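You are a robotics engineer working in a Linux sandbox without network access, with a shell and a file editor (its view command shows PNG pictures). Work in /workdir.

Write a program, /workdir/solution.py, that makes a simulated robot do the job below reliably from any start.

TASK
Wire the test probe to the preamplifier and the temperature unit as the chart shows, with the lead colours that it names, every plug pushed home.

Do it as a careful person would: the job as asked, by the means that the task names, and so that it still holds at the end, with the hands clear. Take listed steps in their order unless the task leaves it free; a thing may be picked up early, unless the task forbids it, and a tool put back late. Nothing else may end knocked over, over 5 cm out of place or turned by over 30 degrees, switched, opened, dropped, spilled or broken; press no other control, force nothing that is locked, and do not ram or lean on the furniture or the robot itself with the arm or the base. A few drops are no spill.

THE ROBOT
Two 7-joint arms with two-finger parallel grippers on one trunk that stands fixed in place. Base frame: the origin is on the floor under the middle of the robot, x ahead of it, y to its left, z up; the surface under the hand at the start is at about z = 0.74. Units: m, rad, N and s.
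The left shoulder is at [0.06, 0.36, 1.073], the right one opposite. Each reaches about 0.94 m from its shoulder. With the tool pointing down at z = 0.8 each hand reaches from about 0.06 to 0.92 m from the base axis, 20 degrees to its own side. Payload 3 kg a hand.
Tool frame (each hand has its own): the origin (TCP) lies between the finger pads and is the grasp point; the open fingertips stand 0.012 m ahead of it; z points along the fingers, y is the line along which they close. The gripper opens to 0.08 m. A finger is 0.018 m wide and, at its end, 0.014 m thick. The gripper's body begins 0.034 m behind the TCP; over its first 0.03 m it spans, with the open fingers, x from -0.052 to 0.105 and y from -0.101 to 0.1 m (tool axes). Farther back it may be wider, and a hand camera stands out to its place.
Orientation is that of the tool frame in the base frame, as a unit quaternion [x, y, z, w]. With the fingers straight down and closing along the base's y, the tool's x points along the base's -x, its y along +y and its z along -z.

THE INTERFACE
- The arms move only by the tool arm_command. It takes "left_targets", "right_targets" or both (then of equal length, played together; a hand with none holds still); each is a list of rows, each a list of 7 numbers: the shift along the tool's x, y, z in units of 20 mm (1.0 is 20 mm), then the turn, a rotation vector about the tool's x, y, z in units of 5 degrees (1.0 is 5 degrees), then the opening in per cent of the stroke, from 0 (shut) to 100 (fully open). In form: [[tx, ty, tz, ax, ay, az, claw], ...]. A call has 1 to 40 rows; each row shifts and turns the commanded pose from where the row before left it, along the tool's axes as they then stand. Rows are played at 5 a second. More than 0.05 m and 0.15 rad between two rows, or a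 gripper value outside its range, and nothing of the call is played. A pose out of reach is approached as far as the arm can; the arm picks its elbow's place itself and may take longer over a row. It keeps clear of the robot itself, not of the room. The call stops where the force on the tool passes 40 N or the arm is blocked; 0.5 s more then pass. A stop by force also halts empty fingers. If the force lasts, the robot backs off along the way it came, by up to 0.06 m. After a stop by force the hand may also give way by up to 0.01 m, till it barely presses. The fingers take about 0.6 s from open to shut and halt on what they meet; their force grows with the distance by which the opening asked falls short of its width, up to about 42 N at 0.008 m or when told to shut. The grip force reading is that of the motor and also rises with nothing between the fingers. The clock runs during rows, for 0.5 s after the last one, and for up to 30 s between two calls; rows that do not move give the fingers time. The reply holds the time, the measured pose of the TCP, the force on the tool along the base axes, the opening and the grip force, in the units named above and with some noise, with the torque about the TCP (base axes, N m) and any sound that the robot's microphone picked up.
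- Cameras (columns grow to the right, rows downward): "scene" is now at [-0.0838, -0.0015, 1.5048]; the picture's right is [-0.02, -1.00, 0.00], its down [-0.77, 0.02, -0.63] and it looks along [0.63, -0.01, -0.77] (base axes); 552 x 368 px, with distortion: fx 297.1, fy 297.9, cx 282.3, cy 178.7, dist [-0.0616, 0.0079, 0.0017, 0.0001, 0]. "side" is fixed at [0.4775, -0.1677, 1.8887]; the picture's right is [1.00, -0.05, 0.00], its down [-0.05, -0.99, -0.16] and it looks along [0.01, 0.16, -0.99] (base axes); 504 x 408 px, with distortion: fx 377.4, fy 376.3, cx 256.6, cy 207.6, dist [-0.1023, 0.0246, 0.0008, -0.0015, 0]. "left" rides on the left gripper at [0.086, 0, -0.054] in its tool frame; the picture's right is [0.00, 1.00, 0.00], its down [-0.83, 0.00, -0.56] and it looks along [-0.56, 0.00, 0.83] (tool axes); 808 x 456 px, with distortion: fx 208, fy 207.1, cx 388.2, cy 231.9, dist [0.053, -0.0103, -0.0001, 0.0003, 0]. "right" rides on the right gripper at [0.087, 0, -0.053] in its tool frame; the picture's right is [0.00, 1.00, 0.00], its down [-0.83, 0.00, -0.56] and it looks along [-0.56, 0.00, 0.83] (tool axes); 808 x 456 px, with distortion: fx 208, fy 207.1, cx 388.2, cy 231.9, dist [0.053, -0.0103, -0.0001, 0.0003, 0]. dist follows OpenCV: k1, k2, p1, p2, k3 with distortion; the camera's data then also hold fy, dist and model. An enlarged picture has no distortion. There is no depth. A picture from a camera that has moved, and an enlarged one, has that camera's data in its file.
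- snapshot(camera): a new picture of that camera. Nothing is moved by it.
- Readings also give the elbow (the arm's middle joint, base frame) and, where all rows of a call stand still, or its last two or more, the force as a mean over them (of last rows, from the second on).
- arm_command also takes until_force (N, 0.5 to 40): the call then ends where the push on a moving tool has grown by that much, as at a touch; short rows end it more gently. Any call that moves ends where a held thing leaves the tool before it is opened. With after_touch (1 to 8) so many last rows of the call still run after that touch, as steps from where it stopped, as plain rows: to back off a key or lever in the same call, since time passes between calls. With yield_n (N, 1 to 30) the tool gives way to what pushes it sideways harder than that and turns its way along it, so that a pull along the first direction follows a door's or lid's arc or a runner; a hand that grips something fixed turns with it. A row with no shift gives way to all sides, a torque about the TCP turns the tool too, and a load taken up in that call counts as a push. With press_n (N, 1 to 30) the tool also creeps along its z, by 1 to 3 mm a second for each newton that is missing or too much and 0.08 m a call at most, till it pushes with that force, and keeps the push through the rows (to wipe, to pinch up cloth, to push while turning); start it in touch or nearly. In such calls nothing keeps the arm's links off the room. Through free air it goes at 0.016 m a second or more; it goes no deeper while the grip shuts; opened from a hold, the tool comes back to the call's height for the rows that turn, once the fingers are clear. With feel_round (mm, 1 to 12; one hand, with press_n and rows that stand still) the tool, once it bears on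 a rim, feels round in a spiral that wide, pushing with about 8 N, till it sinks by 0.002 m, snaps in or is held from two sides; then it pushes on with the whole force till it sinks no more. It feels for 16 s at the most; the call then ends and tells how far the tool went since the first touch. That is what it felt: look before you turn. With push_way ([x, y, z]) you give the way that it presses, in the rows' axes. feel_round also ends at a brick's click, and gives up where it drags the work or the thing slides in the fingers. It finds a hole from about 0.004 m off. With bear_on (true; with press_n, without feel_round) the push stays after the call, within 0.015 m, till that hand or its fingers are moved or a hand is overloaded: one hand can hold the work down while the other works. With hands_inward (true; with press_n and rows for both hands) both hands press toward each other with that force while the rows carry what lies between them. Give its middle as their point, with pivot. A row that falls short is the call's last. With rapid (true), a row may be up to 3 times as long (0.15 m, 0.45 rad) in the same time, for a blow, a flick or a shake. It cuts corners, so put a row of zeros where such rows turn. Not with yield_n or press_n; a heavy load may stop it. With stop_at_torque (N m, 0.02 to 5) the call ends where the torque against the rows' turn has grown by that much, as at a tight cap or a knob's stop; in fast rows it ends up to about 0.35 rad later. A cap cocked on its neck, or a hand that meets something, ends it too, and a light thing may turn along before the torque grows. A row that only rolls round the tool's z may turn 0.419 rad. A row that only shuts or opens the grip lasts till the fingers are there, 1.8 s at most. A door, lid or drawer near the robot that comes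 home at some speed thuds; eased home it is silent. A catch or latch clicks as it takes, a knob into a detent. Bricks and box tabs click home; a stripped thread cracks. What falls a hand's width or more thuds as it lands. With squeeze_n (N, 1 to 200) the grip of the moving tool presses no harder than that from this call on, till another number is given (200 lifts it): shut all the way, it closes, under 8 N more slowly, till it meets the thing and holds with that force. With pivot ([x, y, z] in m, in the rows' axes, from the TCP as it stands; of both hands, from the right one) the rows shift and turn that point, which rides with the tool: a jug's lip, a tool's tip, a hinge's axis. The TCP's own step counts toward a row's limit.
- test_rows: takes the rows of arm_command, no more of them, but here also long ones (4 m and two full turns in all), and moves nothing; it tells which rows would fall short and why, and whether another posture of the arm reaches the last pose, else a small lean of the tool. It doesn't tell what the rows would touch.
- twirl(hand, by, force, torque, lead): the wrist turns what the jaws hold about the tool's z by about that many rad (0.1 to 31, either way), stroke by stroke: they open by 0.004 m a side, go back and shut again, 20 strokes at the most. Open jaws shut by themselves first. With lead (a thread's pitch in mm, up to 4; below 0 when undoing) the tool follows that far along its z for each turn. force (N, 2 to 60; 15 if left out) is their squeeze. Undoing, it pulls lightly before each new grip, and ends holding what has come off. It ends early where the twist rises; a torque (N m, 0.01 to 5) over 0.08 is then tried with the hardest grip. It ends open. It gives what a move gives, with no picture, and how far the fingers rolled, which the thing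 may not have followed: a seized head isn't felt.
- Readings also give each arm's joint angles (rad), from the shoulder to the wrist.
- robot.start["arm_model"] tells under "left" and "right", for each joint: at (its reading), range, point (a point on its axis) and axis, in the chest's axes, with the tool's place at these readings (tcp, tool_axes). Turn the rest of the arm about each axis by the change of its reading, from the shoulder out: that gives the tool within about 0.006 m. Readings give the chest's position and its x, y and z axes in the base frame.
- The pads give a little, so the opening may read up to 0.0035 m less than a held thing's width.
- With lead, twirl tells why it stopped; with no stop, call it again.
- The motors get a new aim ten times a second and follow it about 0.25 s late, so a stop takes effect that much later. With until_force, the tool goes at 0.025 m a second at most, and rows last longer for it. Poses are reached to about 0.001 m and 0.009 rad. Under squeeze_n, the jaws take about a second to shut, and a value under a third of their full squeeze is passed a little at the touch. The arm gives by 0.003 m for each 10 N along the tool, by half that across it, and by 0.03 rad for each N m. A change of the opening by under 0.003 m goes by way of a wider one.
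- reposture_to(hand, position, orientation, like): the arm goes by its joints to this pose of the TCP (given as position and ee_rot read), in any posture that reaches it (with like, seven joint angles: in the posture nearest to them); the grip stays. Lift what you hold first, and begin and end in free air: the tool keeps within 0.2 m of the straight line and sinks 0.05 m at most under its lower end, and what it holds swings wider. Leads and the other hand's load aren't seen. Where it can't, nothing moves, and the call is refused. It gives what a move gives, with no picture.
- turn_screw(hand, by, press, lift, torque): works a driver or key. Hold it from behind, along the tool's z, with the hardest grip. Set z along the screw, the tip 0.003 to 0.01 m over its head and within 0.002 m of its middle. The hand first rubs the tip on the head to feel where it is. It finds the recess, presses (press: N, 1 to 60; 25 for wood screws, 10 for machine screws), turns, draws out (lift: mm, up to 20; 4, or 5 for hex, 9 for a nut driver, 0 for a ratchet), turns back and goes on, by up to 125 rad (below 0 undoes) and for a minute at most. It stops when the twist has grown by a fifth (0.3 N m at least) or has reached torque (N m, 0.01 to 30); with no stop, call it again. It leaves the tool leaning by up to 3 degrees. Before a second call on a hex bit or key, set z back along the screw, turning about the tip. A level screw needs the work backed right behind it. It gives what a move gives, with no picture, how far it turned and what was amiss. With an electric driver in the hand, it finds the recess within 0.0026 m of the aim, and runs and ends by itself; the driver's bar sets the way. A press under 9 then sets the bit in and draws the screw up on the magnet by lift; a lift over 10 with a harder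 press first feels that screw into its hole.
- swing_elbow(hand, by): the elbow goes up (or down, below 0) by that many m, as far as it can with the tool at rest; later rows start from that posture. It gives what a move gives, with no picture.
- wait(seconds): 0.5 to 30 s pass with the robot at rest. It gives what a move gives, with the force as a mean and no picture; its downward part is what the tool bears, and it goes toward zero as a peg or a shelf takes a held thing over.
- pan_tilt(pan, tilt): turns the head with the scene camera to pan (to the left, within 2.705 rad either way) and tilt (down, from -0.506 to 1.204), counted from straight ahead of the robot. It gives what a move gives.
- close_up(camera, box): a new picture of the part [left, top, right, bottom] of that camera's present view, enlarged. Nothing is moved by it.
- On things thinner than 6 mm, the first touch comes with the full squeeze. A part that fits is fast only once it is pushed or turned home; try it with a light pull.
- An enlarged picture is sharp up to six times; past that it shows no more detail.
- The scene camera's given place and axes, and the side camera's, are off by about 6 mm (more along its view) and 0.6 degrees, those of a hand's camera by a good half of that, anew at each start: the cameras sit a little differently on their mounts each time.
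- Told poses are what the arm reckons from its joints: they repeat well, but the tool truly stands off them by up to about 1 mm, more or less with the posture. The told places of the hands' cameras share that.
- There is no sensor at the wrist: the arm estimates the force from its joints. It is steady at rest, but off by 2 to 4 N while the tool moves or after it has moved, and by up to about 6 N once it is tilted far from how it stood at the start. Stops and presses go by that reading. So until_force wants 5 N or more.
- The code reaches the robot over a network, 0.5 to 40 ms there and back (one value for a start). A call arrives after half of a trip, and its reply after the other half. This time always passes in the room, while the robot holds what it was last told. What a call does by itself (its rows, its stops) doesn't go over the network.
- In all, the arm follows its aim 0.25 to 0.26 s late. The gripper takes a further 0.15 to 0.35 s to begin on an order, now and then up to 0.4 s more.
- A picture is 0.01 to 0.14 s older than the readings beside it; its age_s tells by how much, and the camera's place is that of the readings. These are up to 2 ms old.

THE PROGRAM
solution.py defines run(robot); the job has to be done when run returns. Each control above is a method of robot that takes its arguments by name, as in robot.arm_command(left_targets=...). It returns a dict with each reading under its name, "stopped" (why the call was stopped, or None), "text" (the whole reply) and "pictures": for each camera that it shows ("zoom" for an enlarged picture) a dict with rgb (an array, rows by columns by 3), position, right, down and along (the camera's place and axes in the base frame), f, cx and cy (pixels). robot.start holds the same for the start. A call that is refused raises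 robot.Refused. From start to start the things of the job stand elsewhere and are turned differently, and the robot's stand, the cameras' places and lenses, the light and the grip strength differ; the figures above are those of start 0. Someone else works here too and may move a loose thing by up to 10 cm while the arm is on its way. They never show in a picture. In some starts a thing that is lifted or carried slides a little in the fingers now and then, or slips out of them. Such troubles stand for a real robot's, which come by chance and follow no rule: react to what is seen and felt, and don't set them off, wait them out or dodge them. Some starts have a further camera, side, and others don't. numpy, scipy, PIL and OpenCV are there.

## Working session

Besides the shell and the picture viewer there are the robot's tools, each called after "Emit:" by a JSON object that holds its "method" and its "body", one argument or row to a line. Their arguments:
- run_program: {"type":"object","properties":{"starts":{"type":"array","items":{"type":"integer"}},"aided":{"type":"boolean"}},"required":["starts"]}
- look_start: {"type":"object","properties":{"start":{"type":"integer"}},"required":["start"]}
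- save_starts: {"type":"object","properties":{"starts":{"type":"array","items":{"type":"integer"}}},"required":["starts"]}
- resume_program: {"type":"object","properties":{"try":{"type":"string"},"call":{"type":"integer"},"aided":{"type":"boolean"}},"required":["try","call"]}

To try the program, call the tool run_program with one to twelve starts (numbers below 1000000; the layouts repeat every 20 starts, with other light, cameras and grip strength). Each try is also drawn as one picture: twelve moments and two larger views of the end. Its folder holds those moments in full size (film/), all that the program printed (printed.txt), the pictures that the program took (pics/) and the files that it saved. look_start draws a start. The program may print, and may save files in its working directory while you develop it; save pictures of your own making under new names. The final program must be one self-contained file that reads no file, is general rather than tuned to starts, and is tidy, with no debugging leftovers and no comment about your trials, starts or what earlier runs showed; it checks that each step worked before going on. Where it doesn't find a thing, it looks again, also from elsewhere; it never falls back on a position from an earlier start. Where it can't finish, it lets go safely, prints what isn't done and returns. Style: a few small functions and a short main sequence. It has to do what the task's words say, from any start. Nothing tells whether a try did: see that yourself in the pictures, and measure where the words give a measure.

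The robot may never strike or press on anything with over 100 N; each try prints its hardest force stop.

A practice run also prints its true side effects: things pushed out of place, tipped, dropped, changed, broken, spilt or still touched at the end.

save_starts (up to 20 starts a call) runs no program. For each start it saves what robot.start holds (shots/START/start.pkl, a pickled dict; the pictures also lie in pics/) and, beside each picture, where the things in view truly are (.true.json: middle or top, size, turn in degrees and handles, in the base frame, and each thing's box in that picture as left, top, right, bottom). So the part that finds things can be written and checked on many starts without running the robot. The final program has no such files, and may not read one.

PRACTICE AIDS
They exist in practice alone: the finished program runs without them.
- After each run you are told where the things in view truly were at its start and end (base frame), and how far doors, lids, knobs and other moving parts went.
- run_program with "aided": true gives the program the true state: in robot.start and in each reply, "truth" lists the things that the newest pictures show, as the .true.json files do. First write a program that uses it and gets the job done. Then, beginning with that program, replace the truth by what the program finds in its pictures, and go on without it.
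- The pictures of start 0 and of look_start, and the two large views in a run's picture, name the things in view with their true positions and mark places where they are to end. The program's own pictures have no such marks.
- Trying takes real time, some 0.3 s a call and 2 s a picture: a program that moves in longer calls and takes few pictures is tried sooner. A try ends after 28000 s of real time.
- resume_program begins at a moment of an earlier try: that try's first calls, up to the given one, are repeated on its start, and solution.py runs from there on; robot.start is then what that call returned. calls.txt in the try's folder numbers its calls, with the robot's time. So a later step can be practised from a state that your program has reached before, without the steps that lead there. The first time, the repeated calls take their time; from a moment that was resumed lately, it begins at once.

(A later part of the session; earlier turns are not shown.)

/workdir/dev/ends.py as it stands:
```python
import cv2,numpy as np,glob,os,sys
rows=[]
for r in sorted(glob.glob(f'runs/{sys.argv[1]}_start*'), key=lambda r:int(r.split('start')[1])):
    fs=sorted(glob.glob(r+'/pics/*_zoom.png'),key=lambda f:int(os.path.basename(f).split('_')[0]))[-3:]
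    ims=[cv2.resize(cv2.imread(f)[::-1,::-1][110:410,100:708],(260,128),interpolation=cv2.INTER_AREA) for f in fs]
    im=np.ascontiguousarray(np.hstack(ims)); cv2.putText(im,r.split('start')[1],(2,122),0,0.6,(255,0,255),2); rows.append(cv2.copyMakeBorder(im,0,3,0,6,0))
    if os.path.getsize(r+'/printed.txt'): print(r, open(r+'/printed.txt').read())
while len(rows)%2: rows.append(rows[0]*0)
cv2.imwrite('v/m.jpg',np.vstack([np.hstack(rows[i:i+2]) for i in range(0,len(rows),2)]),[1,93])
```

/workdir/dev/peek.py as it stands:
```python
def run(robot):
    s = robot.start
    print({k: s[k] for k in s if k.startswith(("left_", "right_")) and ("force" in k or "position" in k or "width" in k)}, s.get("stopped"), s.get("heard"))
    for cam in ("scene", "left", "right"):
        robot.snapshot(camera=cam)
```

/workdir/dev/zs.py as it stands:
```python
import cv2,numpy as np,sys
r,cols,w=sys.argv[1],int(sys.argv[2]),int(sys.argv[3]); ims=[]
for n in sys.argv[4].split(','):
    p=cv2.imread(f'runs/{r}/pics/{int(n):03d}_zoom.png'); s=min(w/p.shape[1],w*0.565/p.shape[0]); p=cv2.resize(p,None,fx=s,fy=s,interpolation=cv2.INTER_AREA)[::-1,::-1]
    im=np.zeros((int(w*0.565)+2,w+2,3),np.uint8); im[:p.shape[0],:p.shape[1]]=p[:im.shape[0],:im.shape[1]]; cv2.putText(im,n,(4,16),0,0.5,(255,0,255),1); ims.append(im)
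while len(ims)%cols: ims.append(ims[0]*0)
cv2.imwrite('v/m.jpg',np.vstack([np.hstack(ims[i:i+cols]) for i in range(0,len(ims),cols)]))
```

```bash
cd /workdir && cat src/e_plan.py
```

```text
# ---------------------------------------------------------------- planning

HAND_HULL = np.vstack([
    lattice([-0.022, 0, 0.022], np.linspace(-0.102, 0.102, 25), [0.034]),               # body
    lattice([-0.032, 0, 0.032], np.linspace(-0.102, 0.102, 25), [0.07, 0.11]),
    lattice([0.03, 0.041, 0.052], [-0.016, 0, 0.016], [0.0465, 0.082]),                 # plug of the gripper's cable
    lattice([-0.11, -0.096, -0.078, -0.05], [-0.012, 0.012], [0.052, 0.08]),            # camera
    lattice([-0.045, 0, 0.045], [-0.045, 0, 0.045], [0.12, 0.16, 0.2]),                 # wrist
    lattice([-0.009, 0.009], [-0.027, 0, 0.027], [-0.011, 0, 0.007]),                   # fingers
    lattice([-0.01, 0.01], [-0.039, 0.039], [0.023, 0.034])])
GRIP = frame(-0.009, 0, 0.0076, pitch=TILT)       # the hand's pose in the axes of the plug that it holds
LONG_GRIP = frame(-0.014, 0, 0.0078, pitch=28)    # less firm, but it keeps the hand farther from the boxes
UPRIGHT = frame(z=TABLE + 0.0128 - PLUG_Z)        # the same for a cable
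RAKE = frame(0.014, 0, 0.0078, pitch=28)          # shut fingers set down beyond a cable, to drag it
LOOKOUTS = (0.14, 0.21), (0.17, 0.14), (0.12, 0.27)   # over the table: how far from the boxes, and how far aside


@dataclass
class Bench:
    hands: list
    boxes: list
    sockets: list
    views: list = field(default_factory=list)       # the latest pictures of the table
    setbacks: list = field(default_factory=list)    # places at which a grasp came to nothing
    moves: list = field(default_factory=list)       # the grasps made so far
    landings: list = field(default_factory=list)    # where plugs were to be laid down, as (colour, place)
    snags: int = 0

    @property
    def front(self):
        return min(box.pose[0, 3] for box in self.boxes)

    def view_of(self, pose):
        return min(self.views, key=lambda view: norm(spot(view.pose) - spot(pose)))

    def clearance(self, points):
        """The least distance from the points to the boxes, a column on each, and the plugs that are in."""
        solids = [(socket.pose @ frame(-0.035), (0.035, 0.012, RADIUS)) for socket in self.sockets if socket.wired]
        for box in self.boxes:
            middle = box.pose @ frame(BOX_DEPTH / 2)
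            solids += [(middle, (BOX_DEPTH / 2, BOX_WIDTH[box.count] / 2, BOX_TOP - SOCKET_Z)),
                       (middle, (0.042, 0.04, 0.24))]
        gaps = [np.abs(place(inv(pose), points.reshape(-1, 3))) - half for pose, half in solids]
        return min((norm(np.maximum(gap, 0), axis=1) + np.minimum(gap.max(1), 0)).min() for gap in gaps)

    def room(self, *poses):
        return self.clearance(place(np.array(poses), HAND_HULL))

    def open_sockets(self, colour):
        return [socket for socket in self.sockets if socket.colour == colour and not socket.wired]

    def failures(self, grasp):
        return sum(norm(point - spot(grasp.part)) < 0.02 for point in self.setbacks)

    def anchors(self, colour):
        return [spot(socket.pose) for socket in self.sockets if socket.colour == colour and socket.wired]


@dataclass(eq=False)
class Grasp:
    """A way to take a lead: by a plug's barrel, or by its cable if there is slack."""
    colour: str
    part: np.ndarray                      # the pose of what is taken
    grip: np.ndarray                      # the hand's pose in its axes
    skew: float = 0.0                     # by how much the closing fingers turn it
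    slack: float = 0.0                    # the length of cable between the fingers and the plug

    @property
    def thickness(self):
        """What the opening reads once it is held."""
        return 0.0032 if self.slack else 0.0146

    @property
    def pose(self):
        aim = raised(self.part, PLUG_Z) if self.slack else self.part @ frame(0.00008 * abs(self.skew))
        return aim @ frame(*spot(self.grip), self.skew, slope(self.grip))

    @property
    def opening(self):
        skew = np.radians(abs(self.skew))
        return self.thickness / np.cos(skew) + 0.018 * np.tan(skew) + (0.015 if self.slack else 0.009)

    def laying(self, plug):
        """The hand's pose with the lead lying straight behind a plug."""
        return plug @ frame(-self.slack) @ self.grip

    def clutter(self, view, colours=HUES):
        """The share of the fingers' ground on which the view shows something of these leads that is not to be taken."""
        half = self.opening / 2 + 0.014
        ground = frame(*spot(self.pose)[:2], TABLE + 0.004, heading(self.pose))
        points = place(ground, lattice(np.linspace(-0.008, 0.014, 12), np.linspace(-half, half, 27), [0]))[None]
        own = np.abs(place(inv(self.part), points[0])[:, 1]) < self.thickness / 2 + 0.006
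        return np.mean(np.any([(view.sample(view.tint(colour), points)[0] > 0.25) & ~(own & (colour == self.colour))
                               for colour in colours], axis=0))


def backed(pose, socket, distance):
    return frame(*(-distance * socket.pose[:3, 0])) @ pose


def strain(hand, pose):
    """How awkward a pose is for an arm, by how far it stretches or folds it."""
    reach = norm(place(pose, [0, 0, 0.21])[0, :2] - [0.06, 0.36 * hand.outward])
    return reach / 2 + 20 * max(reach - 0.68, 0) + 100 * max((0.35 if pose[2, 0] > 0.1 else 0.27) - reach, 0)


def stance(bench, socket, grip):
    """The hand's pose with the held plug home, rolled about the pin as the neighbours ask, and the room left."""
    bench, options = replace(bench, sockets=[other for other in bench.sockets if other is not socket]), []
    for roll in range(-40, 41, 2):
        home = socket.pose @ frame(-HOME, roll=roll) @ grip
        ready = backed(home, socket, 0.022)
        room = bench.room(raised(ready), *between(raised(ready), ready, 0.015, 1), backed(home, socket, 0.011), home)
        room = min(room, place(home, HAND_HULL)[:, 2].min() - TABLE - 0.002, 0.008)
        options.append((room - 0.00002 * abs(roll), home, room))
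    return max(options, key=lambda option: option[0])[1:]


def grip_for(bench, socket):
    return GRIP if stance(bench, socket, GRIP)[1] > 0.005 else LONG_GRIP


def look_down(bench, back, aside):
    """Look at the table from above with both hands. Gives the loose plugs and the pieces of cable."""
    middle = np.mean([box.pose[1, 3] for box in bench.boxes])
    bench.views, plugs, pieces = [], [], []
    park(*bench.hands)
    for hand in bench.hands:
        x, y = bench.front - back, middle + aside * hand.outward
        hand.travel(frame(x, y, 1.0, pitch=-8))
        view = hand.look(lattice([x - 0.19, x + 0.2], [y - 0.3, y + 0.3], [TABLE]))
        park(hand)
        bench.views.append(view)
        for colour in filter(bench.open_sockets, HUES):
            pieces += [(colour, pose) for pose in cable_pieces(view, colour, [x, y], 0.44)]
            for score, pose in loose_plugs(view, colour, [x, y], 0.64):
                if bench.clearance(np.linspace(spot(pose), spot(view.pose), 70)) > 0.003:
                    plugs.append((0.4 * abs(pose[1, 3] - y) - score, colour, pose))
    distinct = []
    for _, colour, pose in sorted(plugs, key=lambda plug: plug[0]):
        gaps = [norm(spot(seen) - spot(pose)) for other, seen in distinct if other == colour]
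        if len(gaps) < len(bench.open_sockets(colour)) and min(gaps, default=1) > 0.02:
            distinct.append((colour, pose))
    for view, (colour, pose) in product(bench.views, distinct):
        mark_pin(view, colour, pose)
    #D log('SURVEY', ' '.join(c[0] + pp(p)[:-11] + ')' for c, p in distinct), len(pieces))
    return distinct, pieces


def survey(bench):
    """What lies on the table; it is looked at again from elsewhere if a half-wired lead shows no loose plug."""
    for turn in range(2):
        plugs, pieces = look_down(bench, *LOOKOUTS[(bench.snags + turn) % len(LOOKOUTS)])
        if all(colour in dict(plugs) for colour in HUES if len(bench.open_sockets(colour)) == 1):
            break
    return plugs, pieces


def priority(bench, colour, plugs):
    """Leads are finished one by one, first those that the others would come to cover or to shut in.

    One that gives trouble has to wait.
    """
    sockets = bench.open_sockets(colour)
    turn = 0.5 * sum(move.colour == colour for move in bench.moves)
    if len(sockets) < 2:
        return turn - 10
    spans = [[socket.pose[1, 3] for socket in bench.open_sockets(other)] for other in HUES if other != colour]
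    covers = [sum(min(span) - 0.03 < plug[1, 3] < max(span) + 0.03 for span in spans if span)
              for other, plug in plugs if other == colour]
    full = replace(bench, sockets=[replace(other, wired=other.colour != colour) for other in bench.sockets])
    shut_in = any(stance(full, socket, LONG_GRIP)[1] < 0.003 for socket in sockets)
    return turn + 2 * min(socket.pose[1, 3] for socket in sockets) - 0.4 * np.mean(covers or 0) - 0.6 * shut_in


def trouble(bench, grasp):
    """How much is to be feared of taking a lead from the table in this way."""
    room = bench.room(grasp.pose)
    if room < 0.005:
        return np.inf
    clutter = grasp.clutter(bench.view_of(grasp.part))
    twist = abs(grasp.skew) / 100 + max(abs(grasp.skew) - 30, 0) / 10 + max(abs(heading(grasp.pose)) - 40, 0) / 80
    return 2 * bench.failures(grasp) + twist + 25 * clutter + 40 * max(clutter - 0.04, 0) + 150 * max(0.013 - room, 0)


def wirings(bench, plugs):
    """Ways to take a plug to a socket, as (cost, hand, grasp, socket)."""
    for colour, pose in plugs:
        for socket in bench.open_sockets(colour):
            grip = grip_for(bench, socket)
            home = socket.pose @ frame(-HOME) @ grip
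            for skew in range(-45, 46, 15):
                grasp = Grasp(colour, pose, grip, skew)
                risk = trouble(bench, grasp)
                for hand in bench.hands:
                    yield risk + strain(hand, grasp.pose) + strain(hand, home), hand, grasp, socket


def shifts(bench, plugs, pieces):
    """Ways to take a cable, best just behind a loose plug, and lay it down better, as (cost, hand, grasp, None)."""
    found = [(2 + 15 * abs(slack - 0.065), Grasp(colour, pose, UPRIGHT, slack=slack)) for colour, plug in plugs
             for slack, pose in follow_cable(bench.view_of(plug), colour, plug) if slack > 0.05]
    found += [(5, Grasp(colour, pose @ frame(yaw=flip), UPRIGHT, slack=0.12))
              for (colour, pose), flip in product(pieces, (0, 180)) if not bench.anchors(colour)]
    for doubt, grasp in found:
        repeats = sum(move.colour == grasp.colour and move.slack > 0 for move in bench.moves)
        risk = doubt + trouble(bench, grasp) + repeats
        for hand in bench.hands:
            yield risk + 2 * strain(hand, grasp.pose), hand, grasp, None


def rakes(bench, pieces, takeable):
    """Ways to drag a lead away from the boxes, urgent if it cannot be taken there, as (cost, hand, grasp, None)."""
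    for colour, piece in pieces:
        grasp, back = Grasp(colour, frame(*spot(piece)), RAKE, slack=0.12), bench.front - piece[0, 3]
        if back < 0.15 and not bench.anchors(colour):
            risk = (9 if colour in takeable else -14) + trouble(bench, grasp) + 3 * abs(piece[0, 0]) + 10 * back
            for hand in bench.hands:
                yield risk + 2 * strain(hand, grasp.pose), hand, grasp, None


def grasp_in(bench, socket):
    """The way to take the plug that is in a socket."""
    grip = grip_for(bench, socket)
    return Grasp(socket.colour, stance(bench, socket, grip)[0] @ inv(grip), grip)


def restarts(bench):
    """Ways to draw out the plug of a half-wired lead and begin that lead anew, as (cost, hand, grasp, socket)."""
    for socket in bench.sockets:
        if socket.wired and bench.open_sockets(socket.colour):
            grasp = grasp_in(bench, socket)
            risk = 4.5 + 3 * sum(norm(spot(move.part) - spot(grasp.part)) < 0.02 for move in bench.moves)
            for hand in bench.hands:
                yield risk + 2 * strain(hand, grasp.pose), hand, grasp, socket


def free_place(bench, hand, grasp, aim, anchor=None):
    """A clear place on the table for a plug that is to go to the point aim, with the lead's other end at anchor.

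    If a half-wired lead has to be laid anew, places that did not serve it before are avoided.
    """
    tried = [point for colour, point in bench.landings if colour == grasp.colour and bench.anchors(colour)]
    ends = [box.pose[1, 3] + side * BOX_WIDTH[box.count] / 2 for box in bench.boxes for side in (-1, 1)]
    ground = lattice(np.linspace(-0.05, 0.04, 31), np.linspace(-0.054, 0.054, 37), [-0.005, 0.03])
    weights = np.exp(-((ground[:, 0] + 0.005) / 0.035) ** 2 - (ground[:, 1] / 0.04) ** 2)

    def cost(pose):
        view, points = bench.view_of(pose), place(pose, ground)[None]
        crowd = sum(view.sample(view.tint(other), points)[0] > 0.25 for other in HUES if other != grasp.colour)
        total = 25 * crowd @ weights / weights.sum() + 30 * max(0.09 - bench.clearance(spot(pose)), 0)
        total += 2 * norm(spot(pose) - aim) + strain(hand, frame(0.03) @ pose @ GRIP)
        total += min(strain(other, pose @ GRIP) for other in bench.hands)
        total += sum(np.exp(-(norm(spot(pose) - point) / 0.04) ** 2) for point in tried)
        if anchor is not None:
            aside, straight = pose[1, 3] - anchor[1], max(grasp.slack, 0.05)
            length = straight + norm(spot(pose @ frame(-straight)) - anchor)
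            total += 40 * max(0.08 + grasp.slack / 3 - abs(aside), length - 0.39, 0)
            total += 6 * abs(aim[1] - anchor[1]) * (aside * (aim[1] - anchor[1]) < 0)
        return total

    backs = np.arange(0.07, min(0.171, 0.22 - grasp.slack), 0.02)
    places = lattice(bench.front - backs, np.arange(min(ends), max(ends), 0.015), [PLUG_Z])
    best = min(frame(*places.T), key=cost)
    #D log('PLACE', grasp.colour, pp(best), cost(best))
    return best


def draw_out_way(grasp, landing, end):
    """The hand's stations for lifting a whole lead clear, and laying its hanging plug down straight at landing."""
    x, y = spot(landing)[:2]
    behind = max(x - 0.06, 0.4)
    points = [(*spot(grasp.pose)[:2], HANGING), (x + 0.09, y, HANGING), (x + 0.09, y, HANGING - 0.06),
              (behind, y, HANGING - 0.18), (behind, (y + end[1]) / 2, HANGING - 0.3)]
    return [frame(*point, pitch=max(slope(grasp.grip), TILT)) for point in points]


def choose(bench, plugs, pieces):
    """The cheapest move that an arm can reach, as (hand, grasp, socket, place to lay down, way to draw out)."""
    turns = {colour: priority(bench, colour, plugs) for colour in HUES}
    options = [option for option in (*wirings(bench, plugs), *shifts(bench, plugs, pieces), *restarts(bench))
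               if option[0] < np.inf]
    options += rakes(bench, pieces, {grasp.colour for _, _, grasp, _ in options})
    for cost, hand, grasp, socket in sorted(options, key=lambda option: option[0] + turns[option[2].colour])[:60]:
        approach = raised(grasp.pose, OVERHEAD), grasp.pose
        if cost == np.inf or not hand.reaches(*approach):
            continue
        if grasp.grip is RAKE:
            #D log('CHOOSE', cost, hand.side, 'RAKE', grasp.colour, pp(grasp.part), 'room', bench.room(grasp.pose), 'clutter', grasp.clutter(bench.view_of(grasp.part)))
            return hand, grasp, None
        goals = sorted(bench.open_sockets(grasp.colour), key=lambda goal: -hand.outward * goal.pose[1, 3])
        first = socket or goals[0]
        rest = None if socket else free_place(bench, hand, grasp, spot(first.pose), *bench.anchors(grasp.colour))
        end = ([before(socket.pose), stance(bench, socket, grasp.grip)[0]] if socket
               else [raised(grasp.laying(rest)), grasp.laying(rest)])
        landings = [free_place(bench, hand, grasp, spot(goal.pose), spot(end[-1]))
                    for goal in goals if goal is not first]
        way = [station for landing in landings for station in draw_out_way(grasp, landing, spot(end[-1]))]
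        if hand.reaches(*approach, raised(grasp.pose), *way, *end):
            bench.landings += [(grasp.colour, spot(pose)) for pose in (rest, *landings) if pose is not None]
            #D log('CHOOSE', cost + turns[grasp.colour], hand.side, f'cable{grasp.slack:.3f}' if grasp.slack else 'RESTART' if socket.wired else 'LONG' if grasp.grip is LONG_GRIP else 'plug', grasp.colour, pp(grasp.part), 'skew', grasp.skew, 'clutter', grasp.clutter(bench.view_of(grasp.part)), socket and pp(socket.pose))
            return hand, grasp, socket, rest, way
    raise Snag("no lead can be taken")
```

```bash
cd /workdir && cat src/a_core.py; ls runs | tail -20; sed -n 218,245p runs/044_start88/calls.txt | cut -c1-260
```

```text
"""Wire the test probe to the preamplifier and the temperature unit as the chart shows.

Poses are 4x4 matrices. A hand's pose has x ahead, y to the left and z up when its fingers point
down; a plug's has x along its pin; a socket's and a box's have x pointing into the front face.
Lengths are in metres and angles in degrees.
"""
from contextlib import suppress
from dataclasses import dataclass, field, replace
from itertools import product

import cv2
import numpy as np
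from numpy.linalg import inv, norm
from scipy.optimize import least_squares
from scipy.spatial.transform import Rotation

TABLE = 0.74
SOCKET_Z = TABLE + 0.045
BOX_TOP = TABLE + 0.107
BOX_DEPTH = 0.15
BOX_WIDTH = {4: 0.22, 2: 0.16}            # by the number of sockets
SOCKET_PITCH = {4: 0.05, 2: 0.07}
LABEL_Z, TITLE_Z = 0.0236, 0.0492         # above the sockets
HUES = {"red": 0, "yellow": 48, "green": 135, "blue": 222}
BOOST = {"red": 1.0, "yellow": 0.95, "green": 1.38, "blue": 1.05}   # makes the colours equally strong
RADIUS, REAR, FRONT = 0.008, -0.013, 0.007  # a plug's coloured barrel, counted from the plug's middle
TIP, HOME = 0.025, 0.015                  # from a plug's middle to its tip, and to the face when it is home
PLUG_Z, CABLE_Z = TABLE + RADIUS, TABLE + 0.0022
TILT, LEAST_TILT = 23, 17                 # forward lean of a hand that plugs in; with less it meets the box
HIGH = BOX_TOP + 0.025                    # a hand at this height clears the tops of the boxes
OVERHEAD = TABLE + 0.32                   # and at this height what stands on them
HANGING = TABLE + 0.53                    # a lead held at this height hangs clear of the table
TUG = 9                                   # the most that a lead is pulled with, in newtons
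POSTURES = {"left": [-0.2, -0.6, 0.0, 2.6, 0.0, 1.2, -0.2],     # joint angles of the arms at rest: the right
            "right": [-1.1, -0.8, 0.7, 2.5, 0.5, 1.3, -0.7]}    # elbow is tucked in, away from the wall
TILE, TILE_RES = 0.022, 0.0004            # size and grain of the pieces by which a face is matched


class Snag(Exception):
    """A step did not work out."""


# ---------------------------------------------------------------- geometry

def frame(x=0.0, y=0.0, z=0.0, yaw=0.0, pitch=0.0, roll=0.0):
    """A pose, or a stack of poses if given arrays. Pitch raises the x axis."""
    x, y, z, yaw, pitch, roll = np.broadcast_arrays(x, y, z, yaw, pitch, roll)
    pose = np.zeros(x.shape + (4, 4))
    pose[..., :3, :3] = Rotation.from_euler("ZYX", np.stack([yaw, -pitch, roll], -1), degrees=True).as_matrix()
    pose[..., 3] = np.stack([x, y, z, np.ones(x.shape)], -1)
    return pose


def place(pose, points):
    """Points given in a pose's own axes, in the outer frame."""
    return np.atleast_2d(points) @ np.swapaxes(pose[..., :3, :3], -1, -2) + pose[..., None, :3, 3]


def spot(pose):
    return pose[:3, 3]


def heading(pose):
    return np.degrees(np.arctan2(pose[1, 0], pose[0, 0]))


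def slope(pose):
    return np.degrees(np.arcsin(pose[2, 0]))


def raised(pose, height=HIGH):
    return frame(z=height - pose[2, 3]) @ pose


def lattice(xs, ys, zs):
    return np.array(list(product(xs, ys, zs)), float)


def between(start, end, step, turn):
    """Evenly spaced poses after start up to end, at most step metres and turn radians apart."""
    swing = Rotation.from_matrix(start[:3, :3].T @ end[:3, :3]).as_rotvec()
    count = int(np.ceil(max(norm(spot(end) - spot(start)) / step, norm(swing) / turn, 1)))
    shares = np.arange(1, count + 1)[:, None] / count
    poses = frame(*(spot(start) + shares * (spot(end) - spot(start))).T)
    poses[:, :3, :3] = start[:3, :3] @ Rotation.from_rotvec(shares * swing).as_matrix()
    return list(poses)


def search(score, spread, rounds=14, count=240):
    """Cross-entropy search round zero: the best parameters found, and their score."""
    random = np.random.default_rng(0)
    best, scatter = np.zeros(len(spread)), np.diag(np.square(spread))
    for _ in range(rounds):
        trials = random.multivariate_normal(best, scatter, count)
        steps = trials[np.argsort(-score(trials))[:count // 8]] - best
        best, scatter = best + steps.mean(0), steps.T @ steps / len(steps)
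    return best, score(best[None])[0]


# ---------------------------------------------------------------- cameras and hands

def camera_pose(picture):
    pose = frame(*picture["position"])
    pose[:3, :3] = np.transpose([picture["right"], picture["down"], picture["along"]])
    return pose


class View:
    """A picture and the pose of the camera that took it."""

    def __init__(self, picture, pose, gains=1.0):
        self.rgb = np.float32(picture["rgb"] * gains)
        self.grey = self.rgb.mean(2)
        self.pose, self.tints = pose, {}
        self.lens = np.array([[picture["f"], 0, picture["cx"]], [0, picture["f"], picture["cy"]], [0, 0, 1]])

    def tint(self, colour):
        """How strongly each pixel has a lead's colour, from 0 to 1."""
        if colour not in self.tints:
            chroma = self.rgb @ np.exp(1j * np.radians(np.array([0, 120, 240]) - HUES[colour]))
            strength = np.maximum(chroma.real - np.abs(chroma.imag), 0) / (self.rgb.max(2) + 25)
            self.tints[colour] = np.float32(BOOST[colour] * strength)
        return self.tints[colour]

    def pixels(self, points):
        rays = (points - spot(self.pose)) @ self.pose[:3, :3] @ self.lens.T
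        return rays[..., :2] / np.maximum(rays[..., 2:], 1e-3)

    def sample(self, image, points):
        return cv2.remap(image, self.pixels(points).astype(np.float32), None, cv2.INTER_LINEAR,
                         borderMode=cv2.BORDER_REPLICATE)

    def share(self, colour, poses, xs, ys):
        """The mean tint of a colour on a grid in the x-y plane of each of the poses."""
        return self.sample(self.tint(colour), place(poses, lattice(xs, ys, [0]))).mean(1)

    def flat(self, image, pose, width, height, res):
        """The image redrawn on the y-z plane of a pose, as seen along its x axis."""
        size = 2 * round(width / res / 2) + 1, 2 * round(height / res / 2) + 1
        corner = place(pose, [0, size[0] // 2 * res, size[1] // 2 * res])[0]
        sheet = np.transpose([-res * pose[:3, 1], -res * pose[:3, 2], corner - spot(self.pose)])
        return cv2.warpPerspective(image, self.lens @ self.pose[:3, :3].T @ sheet, size,
                                   flags=cv2.INTER_LINEAR | cv2.WARP_INVERSE_MAP)


class Hand:
    """One arm with its gripper and camera."""
    FLIP = np.array([-1.0, 1.0, -1.0])    # between a hand's axes and the tool's

    def __init__(self, robot, side):
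        self.robot, self.side = robot, side
        self.outward = 1 if side == "left" else -1
        self.note(robot.start)
        self.goal, self.opening, self.gains = self.pose, 0.08, 1.0
        self.mount = inv(self.pose) @ camera_pose(robot.start["pictures"][side])

    @property
    def empty(self):
        return self.opening > 0 or self.width < 0.0015

    def note(self, reply):
        self.pose = frame(*reply[self.side + "_position"])
        self.pose[:3, :3] = Rotation.from_quat(reply[self.side + "_ee_rot"]).as_matrix() * self.FLIP
        self.force = np.array(reply[self.side + "_wrist_force"])
        self.width = reply[self.side + "_gripper_width"]
        self.heard = str(reply.get("heard", ""))
        self.joints = reply[self.side + "_joint angles"]
        self.stopped = reply["stopped"]

    def order(self, control, **arguments):
        try:
            return getattr(self.robot, control)(**arguments)
        except self.robot.Refused as refusal:
            raise Snag(f"the {self.side} arm refused ({refusal})") from None

    def rows(self, poses):
        rows = []
        for start, end in zip([self.goal, *poses], poses):
            step = inv(start) @ end
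            turn = Rotation.from_matrix(step[:3, :3]).as_rotvec(degrees=True)
            rows.append([*(spot(step) * self.FLIP / 0.02), *(turn * self.FLIP / 5), self.opening / 0.0008])
        return {self.side + "_targets": np.round(rows, 6).tolist()}

    def play(self, poses, **options):
        """One row for each pose. Tells whether the arm stopped early."""
        for first in range(0, len(poses), 40):
            self.note(self.order("arm_command", **self.rows(poses[first:first + 40]), **options))
            self.goal = self.pose if self.stopped else poses[first:first + 40][-1]
            #D log_reply(self, DEV['reply'])
            if self.stopped:
                break
        return bool(self.stopped)

    def check_arrival(self):
        miss = norm(spot(self.pose) - spot(self.goal))
        if miss > 0.002:
            self.goal = self.pose
        if self.stopped or miss > 0.01:
            raise Snag(f"the {self.side} arm did not arrive ({self.stopped or 'out of reach'})")

    def go(self, *stations, step=0.04, **options):
        """Move straight from station to station."""
        poses = [self.goal]
        for station in stations:
            poses += between(poses[-1], station, step, 0.13)
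        self.play(poses[1:], **options)
        self.check_arrival()

    def carry(self, *stations):
        """Move slowly with a lead in the fingers, giving up where it is lost and going back where it pulls."""
        for station in stations:
            start, rest = self.goal, self.force
            for _ in range(2):
                if not self.play(between(self.goal, station, 0.04, 0.13), until_force=TUG) or self.empty:
                    break
                if norm(self.force - rest) > 2.5:
                    self.play(between(self.goal, start, 0.04, 0.13), until_force=15)
                    raise Snag("the lead is caught")
            self.check_arrival()

    def reposture(self, pose):
        """Go to a pose by the joints, in the posture nearest to the arm's one at rest."""
        turn = Rotation.from_matrix(pose[:3, :3] * self.FLIP).as_quat()
        self.note(self.order("reposture_to", hand=self.side, position=spot(pose).tolist(), orientation=turn.tolist(),
                             like=POSTURES[self.side]))
        #D log('REPOSTURE', pp(self.pose), np.round(self.joints, 1).tolist())
        self.goal = self.pose
        self.go(pose)

    def travel(self, pose):
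        """Move through free air, changing the arm's posture if the straight way is out of reach."""
        if not self.empty:
            self.carry(pose)
        elif self.reaches(pose):
            self.go(pose)
        else:
            self.reposture(pose)

    def settle(self, pose):
        """Correct what the arm's readings say is missing to a pose that it has just been sent to."""
        self.go(pose @ inv(self.pose) @ self.goal)

    def set_fingers(self, opening):
        self.opening = opening
        self.play([self.goal] * 3)

    def reaches(self, *stations):
        return not any("fall short" in key for key in self.order("test_rows", **self.rows(stations)))

    def look(self, points):
        """An enlarged picture that covers the points."""
        pose, wide = self.pose @ self.mount, self.robot.start["pictures"][self.side]
        size = np.array(wide["rgb"].shape[1::-1])
        pixels = np.clip(View(wide, pose).pixels(points), 0, size)
        half = np.maximum(np.ptp(pixels, axis=0) / 2, size / 12)
        middle = np.clip((pixels.min(0) + pixels.max(0)) / 2, half, size - half)
        box = [int(round(edge)) for edge in (*(middle - half), *(middle + half))]
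        return View(self.order("close_up", camera=self.side, box=box)["pictures"]["zoom"], pose, self.gains)


def pad_edges(width):
    """Points on the outline of the dark finger pads as the hand's camera sees it, and the ways outward."""
    points, ways = [], []
    for side, share in product((-1, 1), np.linspace(0, 1, 8)):
        across = side * (width / 2 + 0.003 + 0.004 * share)
        points += [(-0.009, side * (width / 2 + 0.0091), 0.005 - 0.012 * share), (-0.009, across, -0.0092),
                   (0.009, across, 0.0058)]
        ways += [(0, side, 0), (0, 0, -1), (0, 0, 1)]
    return np.array(points), np.array(ways)


def calibrate(hand):
    """Learn how the camera really sits from the finger pads, and its colour cast from the table behind them."""
    hand.opening = 0.04
    hand.travel(frame(0.34, 0.28 * hand.outward, 1.1, pitch=-25))
    view = hand.look(place(hand.pose, lattice([-0.009], [-0.045, 0.045], [-0.026, 0.03])))
    points, ways = pad_edges(hand.width)
    light = np.sqrt(np.minimum(cv2.GaussianBlur(view.grey, (0, 0), 1.5), np.median(view.grey)))

    def shifts(trials):
        return hand.mount @ frame(*trials.T) @ inv(hand.mount)

    def contrast(trials):
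        seen = hand.pose @ inv(shifts(trials))
        return sum(view.sample(light, place(seen, points + gap * ways))
                   - view.sample(light, place(seen, points - gap * ways))
                   for gap in (0.0003, 0.001, 0.002, 0.004)).mean(1)

    best, score = search(contrast, [0.004, 0.004, 0.005, 0.3], rounds=20, count=1200)
    #D log('calibrate', hand.side, best * [1000, 1000, 1000, 1], score)
    if score > 4:
        hand.mount = hand.mount @ frame(*best)
    white = np.median(view.rgb, axis=(0, 1))
    hand.gains = white.mean() / white

039_start82
039_start90
040_start73
041_start73
042_start73
043_start73
044_start130
044_start83
044_start84
044_start85
044_start86
044_start87
044_start88
044_start89
044_start91
044_start93
044_start95
044_start99
045_start88
046_start88
218 360.8 s test_rows
219 360.8 s test_rows
220 360.8 s test_rows
221 363.3 s arm_command
222 365.0 s arm_command
223 365.0 s close_up
224 369.6 s arm_command
225 370.3 s arm_command
226 371.8 s arm_command
227 372.9 s arm_command
228 374.4 s arm_command
229 379.7 s arm_command
230 386.7 s arm_command
231 393.8 s arm_command
232 395.1 s arm_command
233 396.3 s arm_command
234 398.2 s arm_command
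235 400.1 s arm_command
236 400.5 s test_rows
237 403.2 s arm_command
238 403.2 s test_rows
239 406.1 s arm_command
240 406.1 s close_up
241 406.1 s test_rows
242 409.0 s arm_command
243 409.6 s test_rows
244 411.5 s arm_command
245 411.5 s close_up
```

```bash
cd /workdir && cp dev/peek.py solution.py && sed -n 1,60p src/b_boxes.py
```

```text
# ---------------------------------------------------------------- boxes and sockets

@dataclass(eq=False)
class Box:
    pose: np.ndarray                      # the middle of the row of sockets
    count: int
    face: np.ndarray = None               # picture of the front, from just under the sockets to its top
    nudges: int = 0

    @property
    def offsets(self):
        return SOCKET_PITCH[self.count] * ((self.count - 1) / 2 - np.arange(self.count))

    def corners(self, margin):
        half = BOX_WIDTH[self.count] / 2 + margin
        return place(self.pose, lattice([0], [-half, half], [-0.015 - margin, 0.06 + margin]))

    def cut(self, y, z, width, height):
        row, column = np.array(self.face.shape) // 2 - [round((z - LABEL_Z) / TILE_RES), round(y / TILE_RES)]
        across, up = round(width / TILE_RES / 2), round(height / TILE_RES / 2)
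        return self.face[row - up:row + up + 1, column - across:column + across + 1]

    def tiles(self):
        """The sockets and the pieces of print on the face, as (y, z, picture)."""
        places = [(y + aside, LABEL_Z) for y in self.offsets for aside in (-0.008, 0.008)]
        places += [(y, 0) for y in self.offsets] + [(y, TITLE_Z) for y in np.arange(-0.06, 0.061, 0.02)]
        places = np.round(np.array(places) / TILE_RES) * TILE_RES
        return [(y, z, self.cut(y, z, TILE, TILE)) for y, z in places]


@dataclass(eq=False)
class Socket:
    box: Box
    offset: float
    colour: str                           # of the lead that belongs in it
    wired: bool = False                   # a plug is in it
    snapped: bool = False                 # and was heard to snap home

    @property
    def pose(self):
        return self.box.pose @ frame(y=self.offset)


def radii(res):
    steps = np.arange(-round(TILE / res / 2), round(TILE / res / 2) + 1) * res
    return np.hypot(*np.meshgrid(steps, steps))


def socket_tile(res):
    """What a socket looks like: a dark hole in a light ring with a dark outline."""
    shade = np.select([radii(res) < 0.0034, radii(res) < 0.0093], [0, 1], 0.3)
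    return cv2.GaussianBlur(shade.astype(np.float32), (0, 0), 0.0006 / res)


def match_tile(image, tile, res):
    """Likeness of the tile's round middle to each place in the image."""
    mask = (radii(res) < 0.0102).astype(np.float32)
    likeness = cv2.matchTemplate(image - image.mean(), tile - tile.mean(), cv2.TM_CCOEFF_NORMED, mask=mask)
    return np.where(np.abs(likeness) <= 1, likeness, 0)
```

Emit:
{"method": "resume_program", "body": {
  "try": "044_start88",
  "call": 235,
  "aided": true
}}

```text
start 88: the program ran to its end; ended at 400 s after 3 calls; force stops 0; side effects: coax blue is still touched; picture: runs/047_start88/film.png
truly, at the start (base frame, m): blue lead middle [0.4, 0.164, 0.744]; blue plug middle [0.533, 0.2, 0.748], turned -104.0 degrees; blue plug middle [0.521, 0.072, 0.748], turned -103.0 degrees; red lead middle [0.484, 0.158, 0.743]; red plug middle [0.619, 0.208, 0.748], turned -100.0 degrees; red plug middle [0.605, 0.076, 0.748], turned -96.0 degrees; yellow lead middle [0.441, -0.039, 0.743]; yellow plug middle [0.572, 0.025, 0.748], turned -91.0 degrees; yellow plug middle [0.57, -0.107, 0.748], turned -91.0 degrees; green lead middle [0.471, -0.335, 0.743]; green plug middle [0.575, -0.232, 0.748], turned -72.0 degrees; green plug middle [0.615, -0.357, 0.748], turned -72.0 degrees; preamplifier middle [0.754, 0.231, 0.793], turned -87.0 degrees; temperature unit middle [0.813, -0.252, 0.793], turned -89.0 degrees; test probe middle [0.766, -0.03, 0.88], turned -92.0 degrees
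truly, at the end (base frame, m): blue lead middle [0.517, 0.117, 0.827]; blue plug middle [0.531, 0.112, 0.779], turned -164.0 degrees; blue plug middle [0.665, 0.2, 0.785], turned -84.0 degrees; red lead middle [0.575, -0.166, 0.761]; red plug middle [0.679, -0.102, 0.786], turned -91.0 degrees; red plug middle [0.722, -0.218, 0.785], turned -90.0 degrees; yellow lead middle [0.441, -0.039, 0.743]; yellow plug middle [0.572, 0.025, 0.748], turned -91.0 degrees; yellow plug middle [0.57, -0.107, 0.748], turned -91.0 degrees; green lead middle [0.471, -0.334, 0.743]; green plug middle [0.575, -0.232, 0.748], turned -72.0 degrees; green plug middle [0.615, -0.357, 0.748], turned -72.0 degrees; test probe middle [0.766, -0.03, 0.88], turned -92.0 degrees; preamplifier middle [0.754, 0.231, 0.793], turned -87.0 degrees
{'left_position': [0.495, 0.0726, 0.8713], 'left_wrist_force': [0.4, -1.9, -0.2], 'left_gripper_width': 0.036, 'left_grip_force': 0.1, 'right_position': [0.4198, -0.4302, 1.0995], 'right_wrist_force': [0.5, -0.9, 1.5], 'right_gripper_width': 0.0801, 'right_grip_force': 0.0} None None
```

```bash
cd /workdir && cp dev/sol039.py solution.py && ls runs/047_start88/pics && python3 - <<'E'
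import cv2,glob,numpy as np
f=sorted(glob.glob('runs/047_start88/pics/*.png'))
print(f)
sc=[x for x in f if 'scene' in x][-1]; le=[x for x in f if 'left' in x][-1]
a=cv2.resize(cv2.imread(sc),None,fx=1.6,fy=1.6); b=cv2.imread(le); b=cv2.resize(b,(int(b.shape[1]*a.shape[0]/b.shape[0]),a.shape[0]))
cv2.imwrite('v/m.jpg',np.hstack([a,b]))
E
```

```text
274_scene.json
274_scene.png
275_left.json
275_left.png
276_right.json
276_right.png
['runs/047_start88/pics/274_scene.png', 'runs/047_start88/pics/275_left.png', 'runs/047_start88/pics/276_right.png']
```

View /workdir/v/m.jpg

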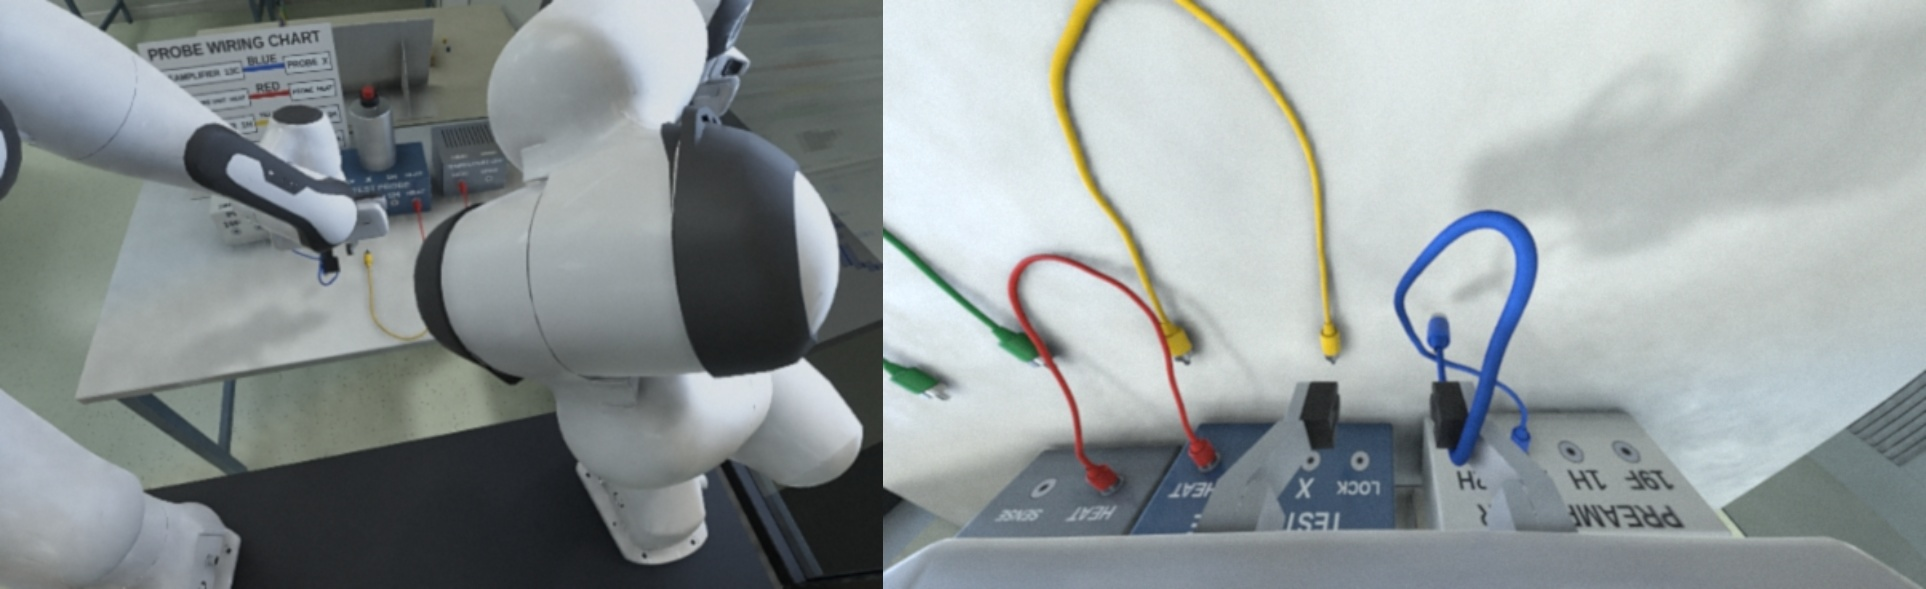

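```bash
cd /workdir && cat dev/zl.py; echo; python3 dev/zl.py 044_start87 | tr '\n' ' ' | cut -c1-3500; echo; grep -n -i "stop\|force" runs/044_start87/calls.txt | head; ls runs/044_start87; cat runs/044_start87/printed.txt | head
```

```text
# list the close-ups of a final-build try: picture number, kind, call, time, camera place
import glob,os,json,sys
r='runs/'+sys.argv[1]
fs=sorted(glob.glob(r+'/pics/*_zoom.png'),key=lambda f:int(os.path.basename(f).split('_')[0]))
calls=[l.split() for l in open(r+'/calls.txt') if 'close_up' in l]
out=[]
for f,c in zip(fs,calls):
    j=json.load(open(f[:-4]+'.json')); p=j['position']; a=j['along']; n=os.path.basename(f).split('_')[0]
    kind='S' if p[2]>1.04 else 'b' if a[0]>0.8 and p[2]>0.9 else 'i' if p[2]<0.835 else 'g'
    out.append(f"{n}{kind}/{c[0]}({p[0]*100:.0f},{p[1]*100:.0f})" if kind!='S' else f"{n}S")
print(' '.join(out[8:]))

057S 063S 074g/64(41,22) 077i/66(41,22) 097b/79(43,-11) 101i/83(45,-12) 131S 136S 145g/122(41,2) 148i/124(41,3) 157b/132(42,-8) 162i/136(45,-7) 187S 192S 201g/172(39,3) 203i/174(39,3) 219b/187(41,30) 223i/191(44,30) 250S 255S 264g/229(49,12) 271S 276S 285g/249(48,9) 292S 297S 306g/269(40,3) 313S 318S 327g/289(44,8) 334S 339S 349g/310(49,0) 356S 361S 370g/330(43,10) 377S 382S 390b/349(41,30) 405b/362(41,30) 409i/366(44,30) 436S 441S 449g/405(31,-12) 456S 462S 470g/425(40,5) 477S 482S 490g/445(31,-12) 498S 503S 511g/465(41,-23) 513i/467(41,-23) 528b/480(42,8) 532i/484(44,8) 559S 564S 572g/523(38,6) 574i/525(38,6) 583b/533(41,20) 587i/537(44,20) 610S 615S 629g/578(33,-14) 631i/580(33,-14) 639b/588(42,-2) 643i/592(45,-2) 663b/611(42,-2) 674S 679S 707g/655(29,17) 732S 738S 746g/692(42,39) 748i/694(42,40) 762b/707(41,25) 766i/711(44,25) 794S 800S 808g/752(36,6) 810i/754(36,6) 818b/762(42,2) 822i/766(45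,3) 848S 853S 860b/803(41,30) 874b/816(41,30) 878i/820(44,30) 904S 909S 918g/859(52,-1) 920i/861(52,0) 928b/869(42,-3) 932i/873(45,-2) 955b/896(41,28) 962b/903(42,-0) 967g/908(42,-14) 

calls.txt
film
film.png
pics
printed.txt
solution.py
```

```bash
cd /workdir && python3 dev/ends.py 044
```

```text
runs/044_start88 Not done: these leads are not wired: blue
```

View /workdir/v/m.jpg

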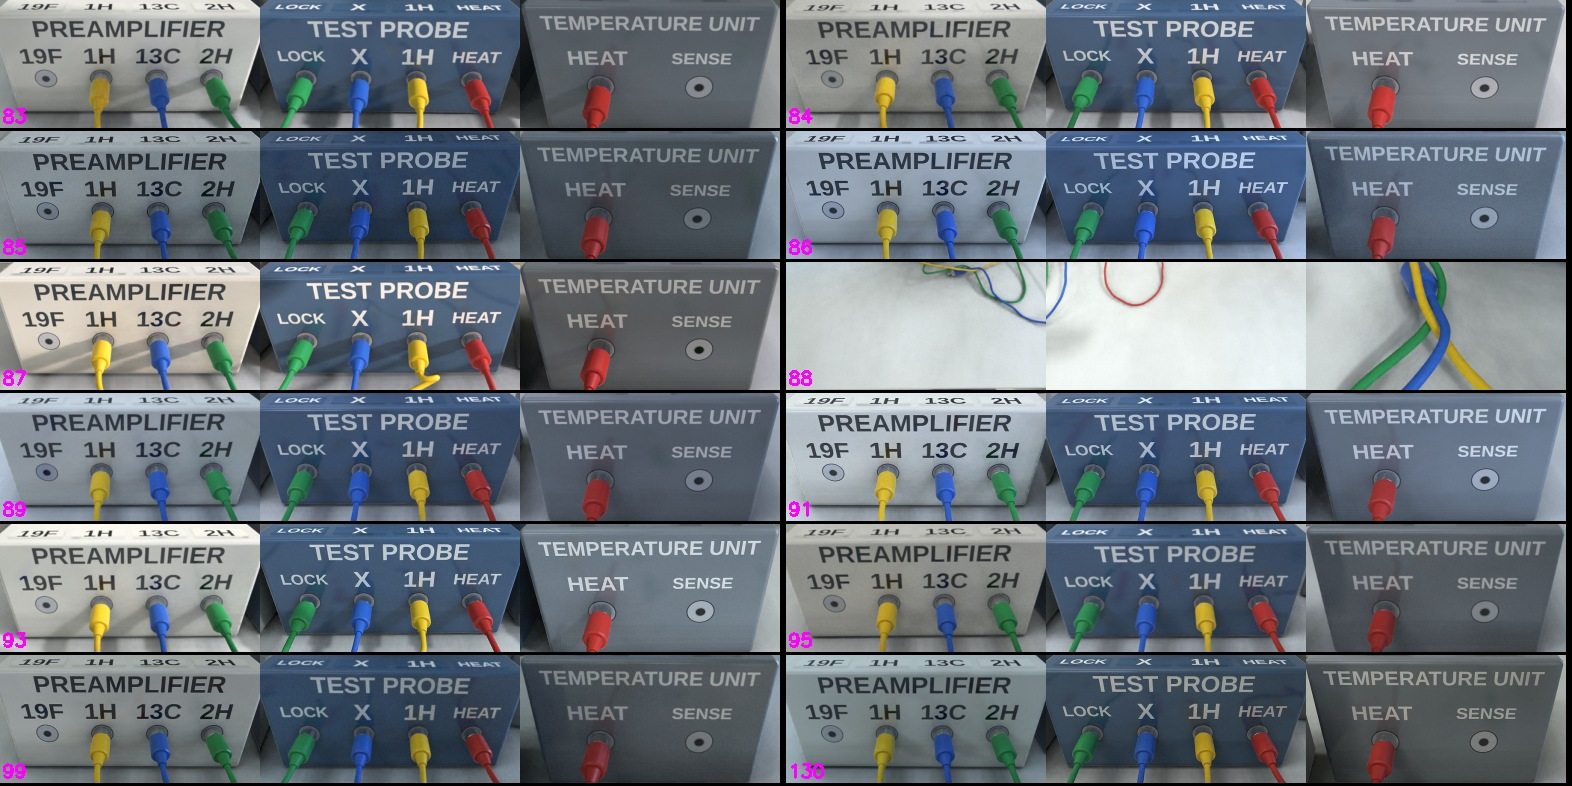

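```bash
cd /workdir && python3 dev/zs.py 044_start87 4 480 187,250,271,292,313,334,356,377,436,456,477,498,610,674,732,848 && python3 dev/zl.py 044_start86 | tr '\n' ' ' | cut -c1-3800
```

```text
059S 065S 075g/62(39,17) 077i/64(39,17) 097b/77(40,-4) 101i/81(43,-5) 128S 134S 143g/118(31,-11) 145i/120(31,-10) 155g/128(47,-11) 159i/132(49,-12) 185S 191S 199g/169(41,25) 202i/171(41,25) 217b/184(39,25) 222i/188(42,25) 253S 258S 266g/230(39,15) 268i/232(39,15) 277b/240(41,5) 281i/244(44,5) 305S 310S 352g/313(26,-34) 377S 383S 391g/348(39,15) 393i/350(39,15) 405S 410S 418g/374(39,-9) 420i/376(40,-9) 435b/389(41,10) 439i/393(44,10) 463S 468S 476g/429(35,19) 496S 501S 510g/461(39,35) 512i/463(40,36) 520b/471(39,20) 524i/475(42,20) 552S 557S 565g/515(30,-3) 589S 594S 638g/586(36,-28) 662S 667S 715g/661(34,-22) 739S 744S 796g/740(34,-23) 819S 824S 875g/817(34,-25) 898S 903S 955g/896(34,-24) 978S 983S 1035g/975(35,-24) 1059S 1064S 1116g/1054(34,-24) 1139S 1144S 1196g/1133(34,-25) 1219S 1224S 1276g/1212(35,-25) 1299S 1304S 1356g/1291(33,-25) 1379S 1384S 1436g/1370(34,-25) 1459S 1464S 1516g/1449(34,-24) 1541S 1546S 1599g/1531(35,-25) 1622S 1627S 1645g/1576(38,-3) 1647i/1578(39,-2) 1660b/1591(39,30) 1664i/1595(42,30) 1691S 1696S 1704g/1634(36,2) 1706i/1636(36,2) 1714b/1644(41,1) 1718i/1648(43,0) 1745b/1675(39,27) 1750b/1680(41,3) 1755g/1685(46,-14) 
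```

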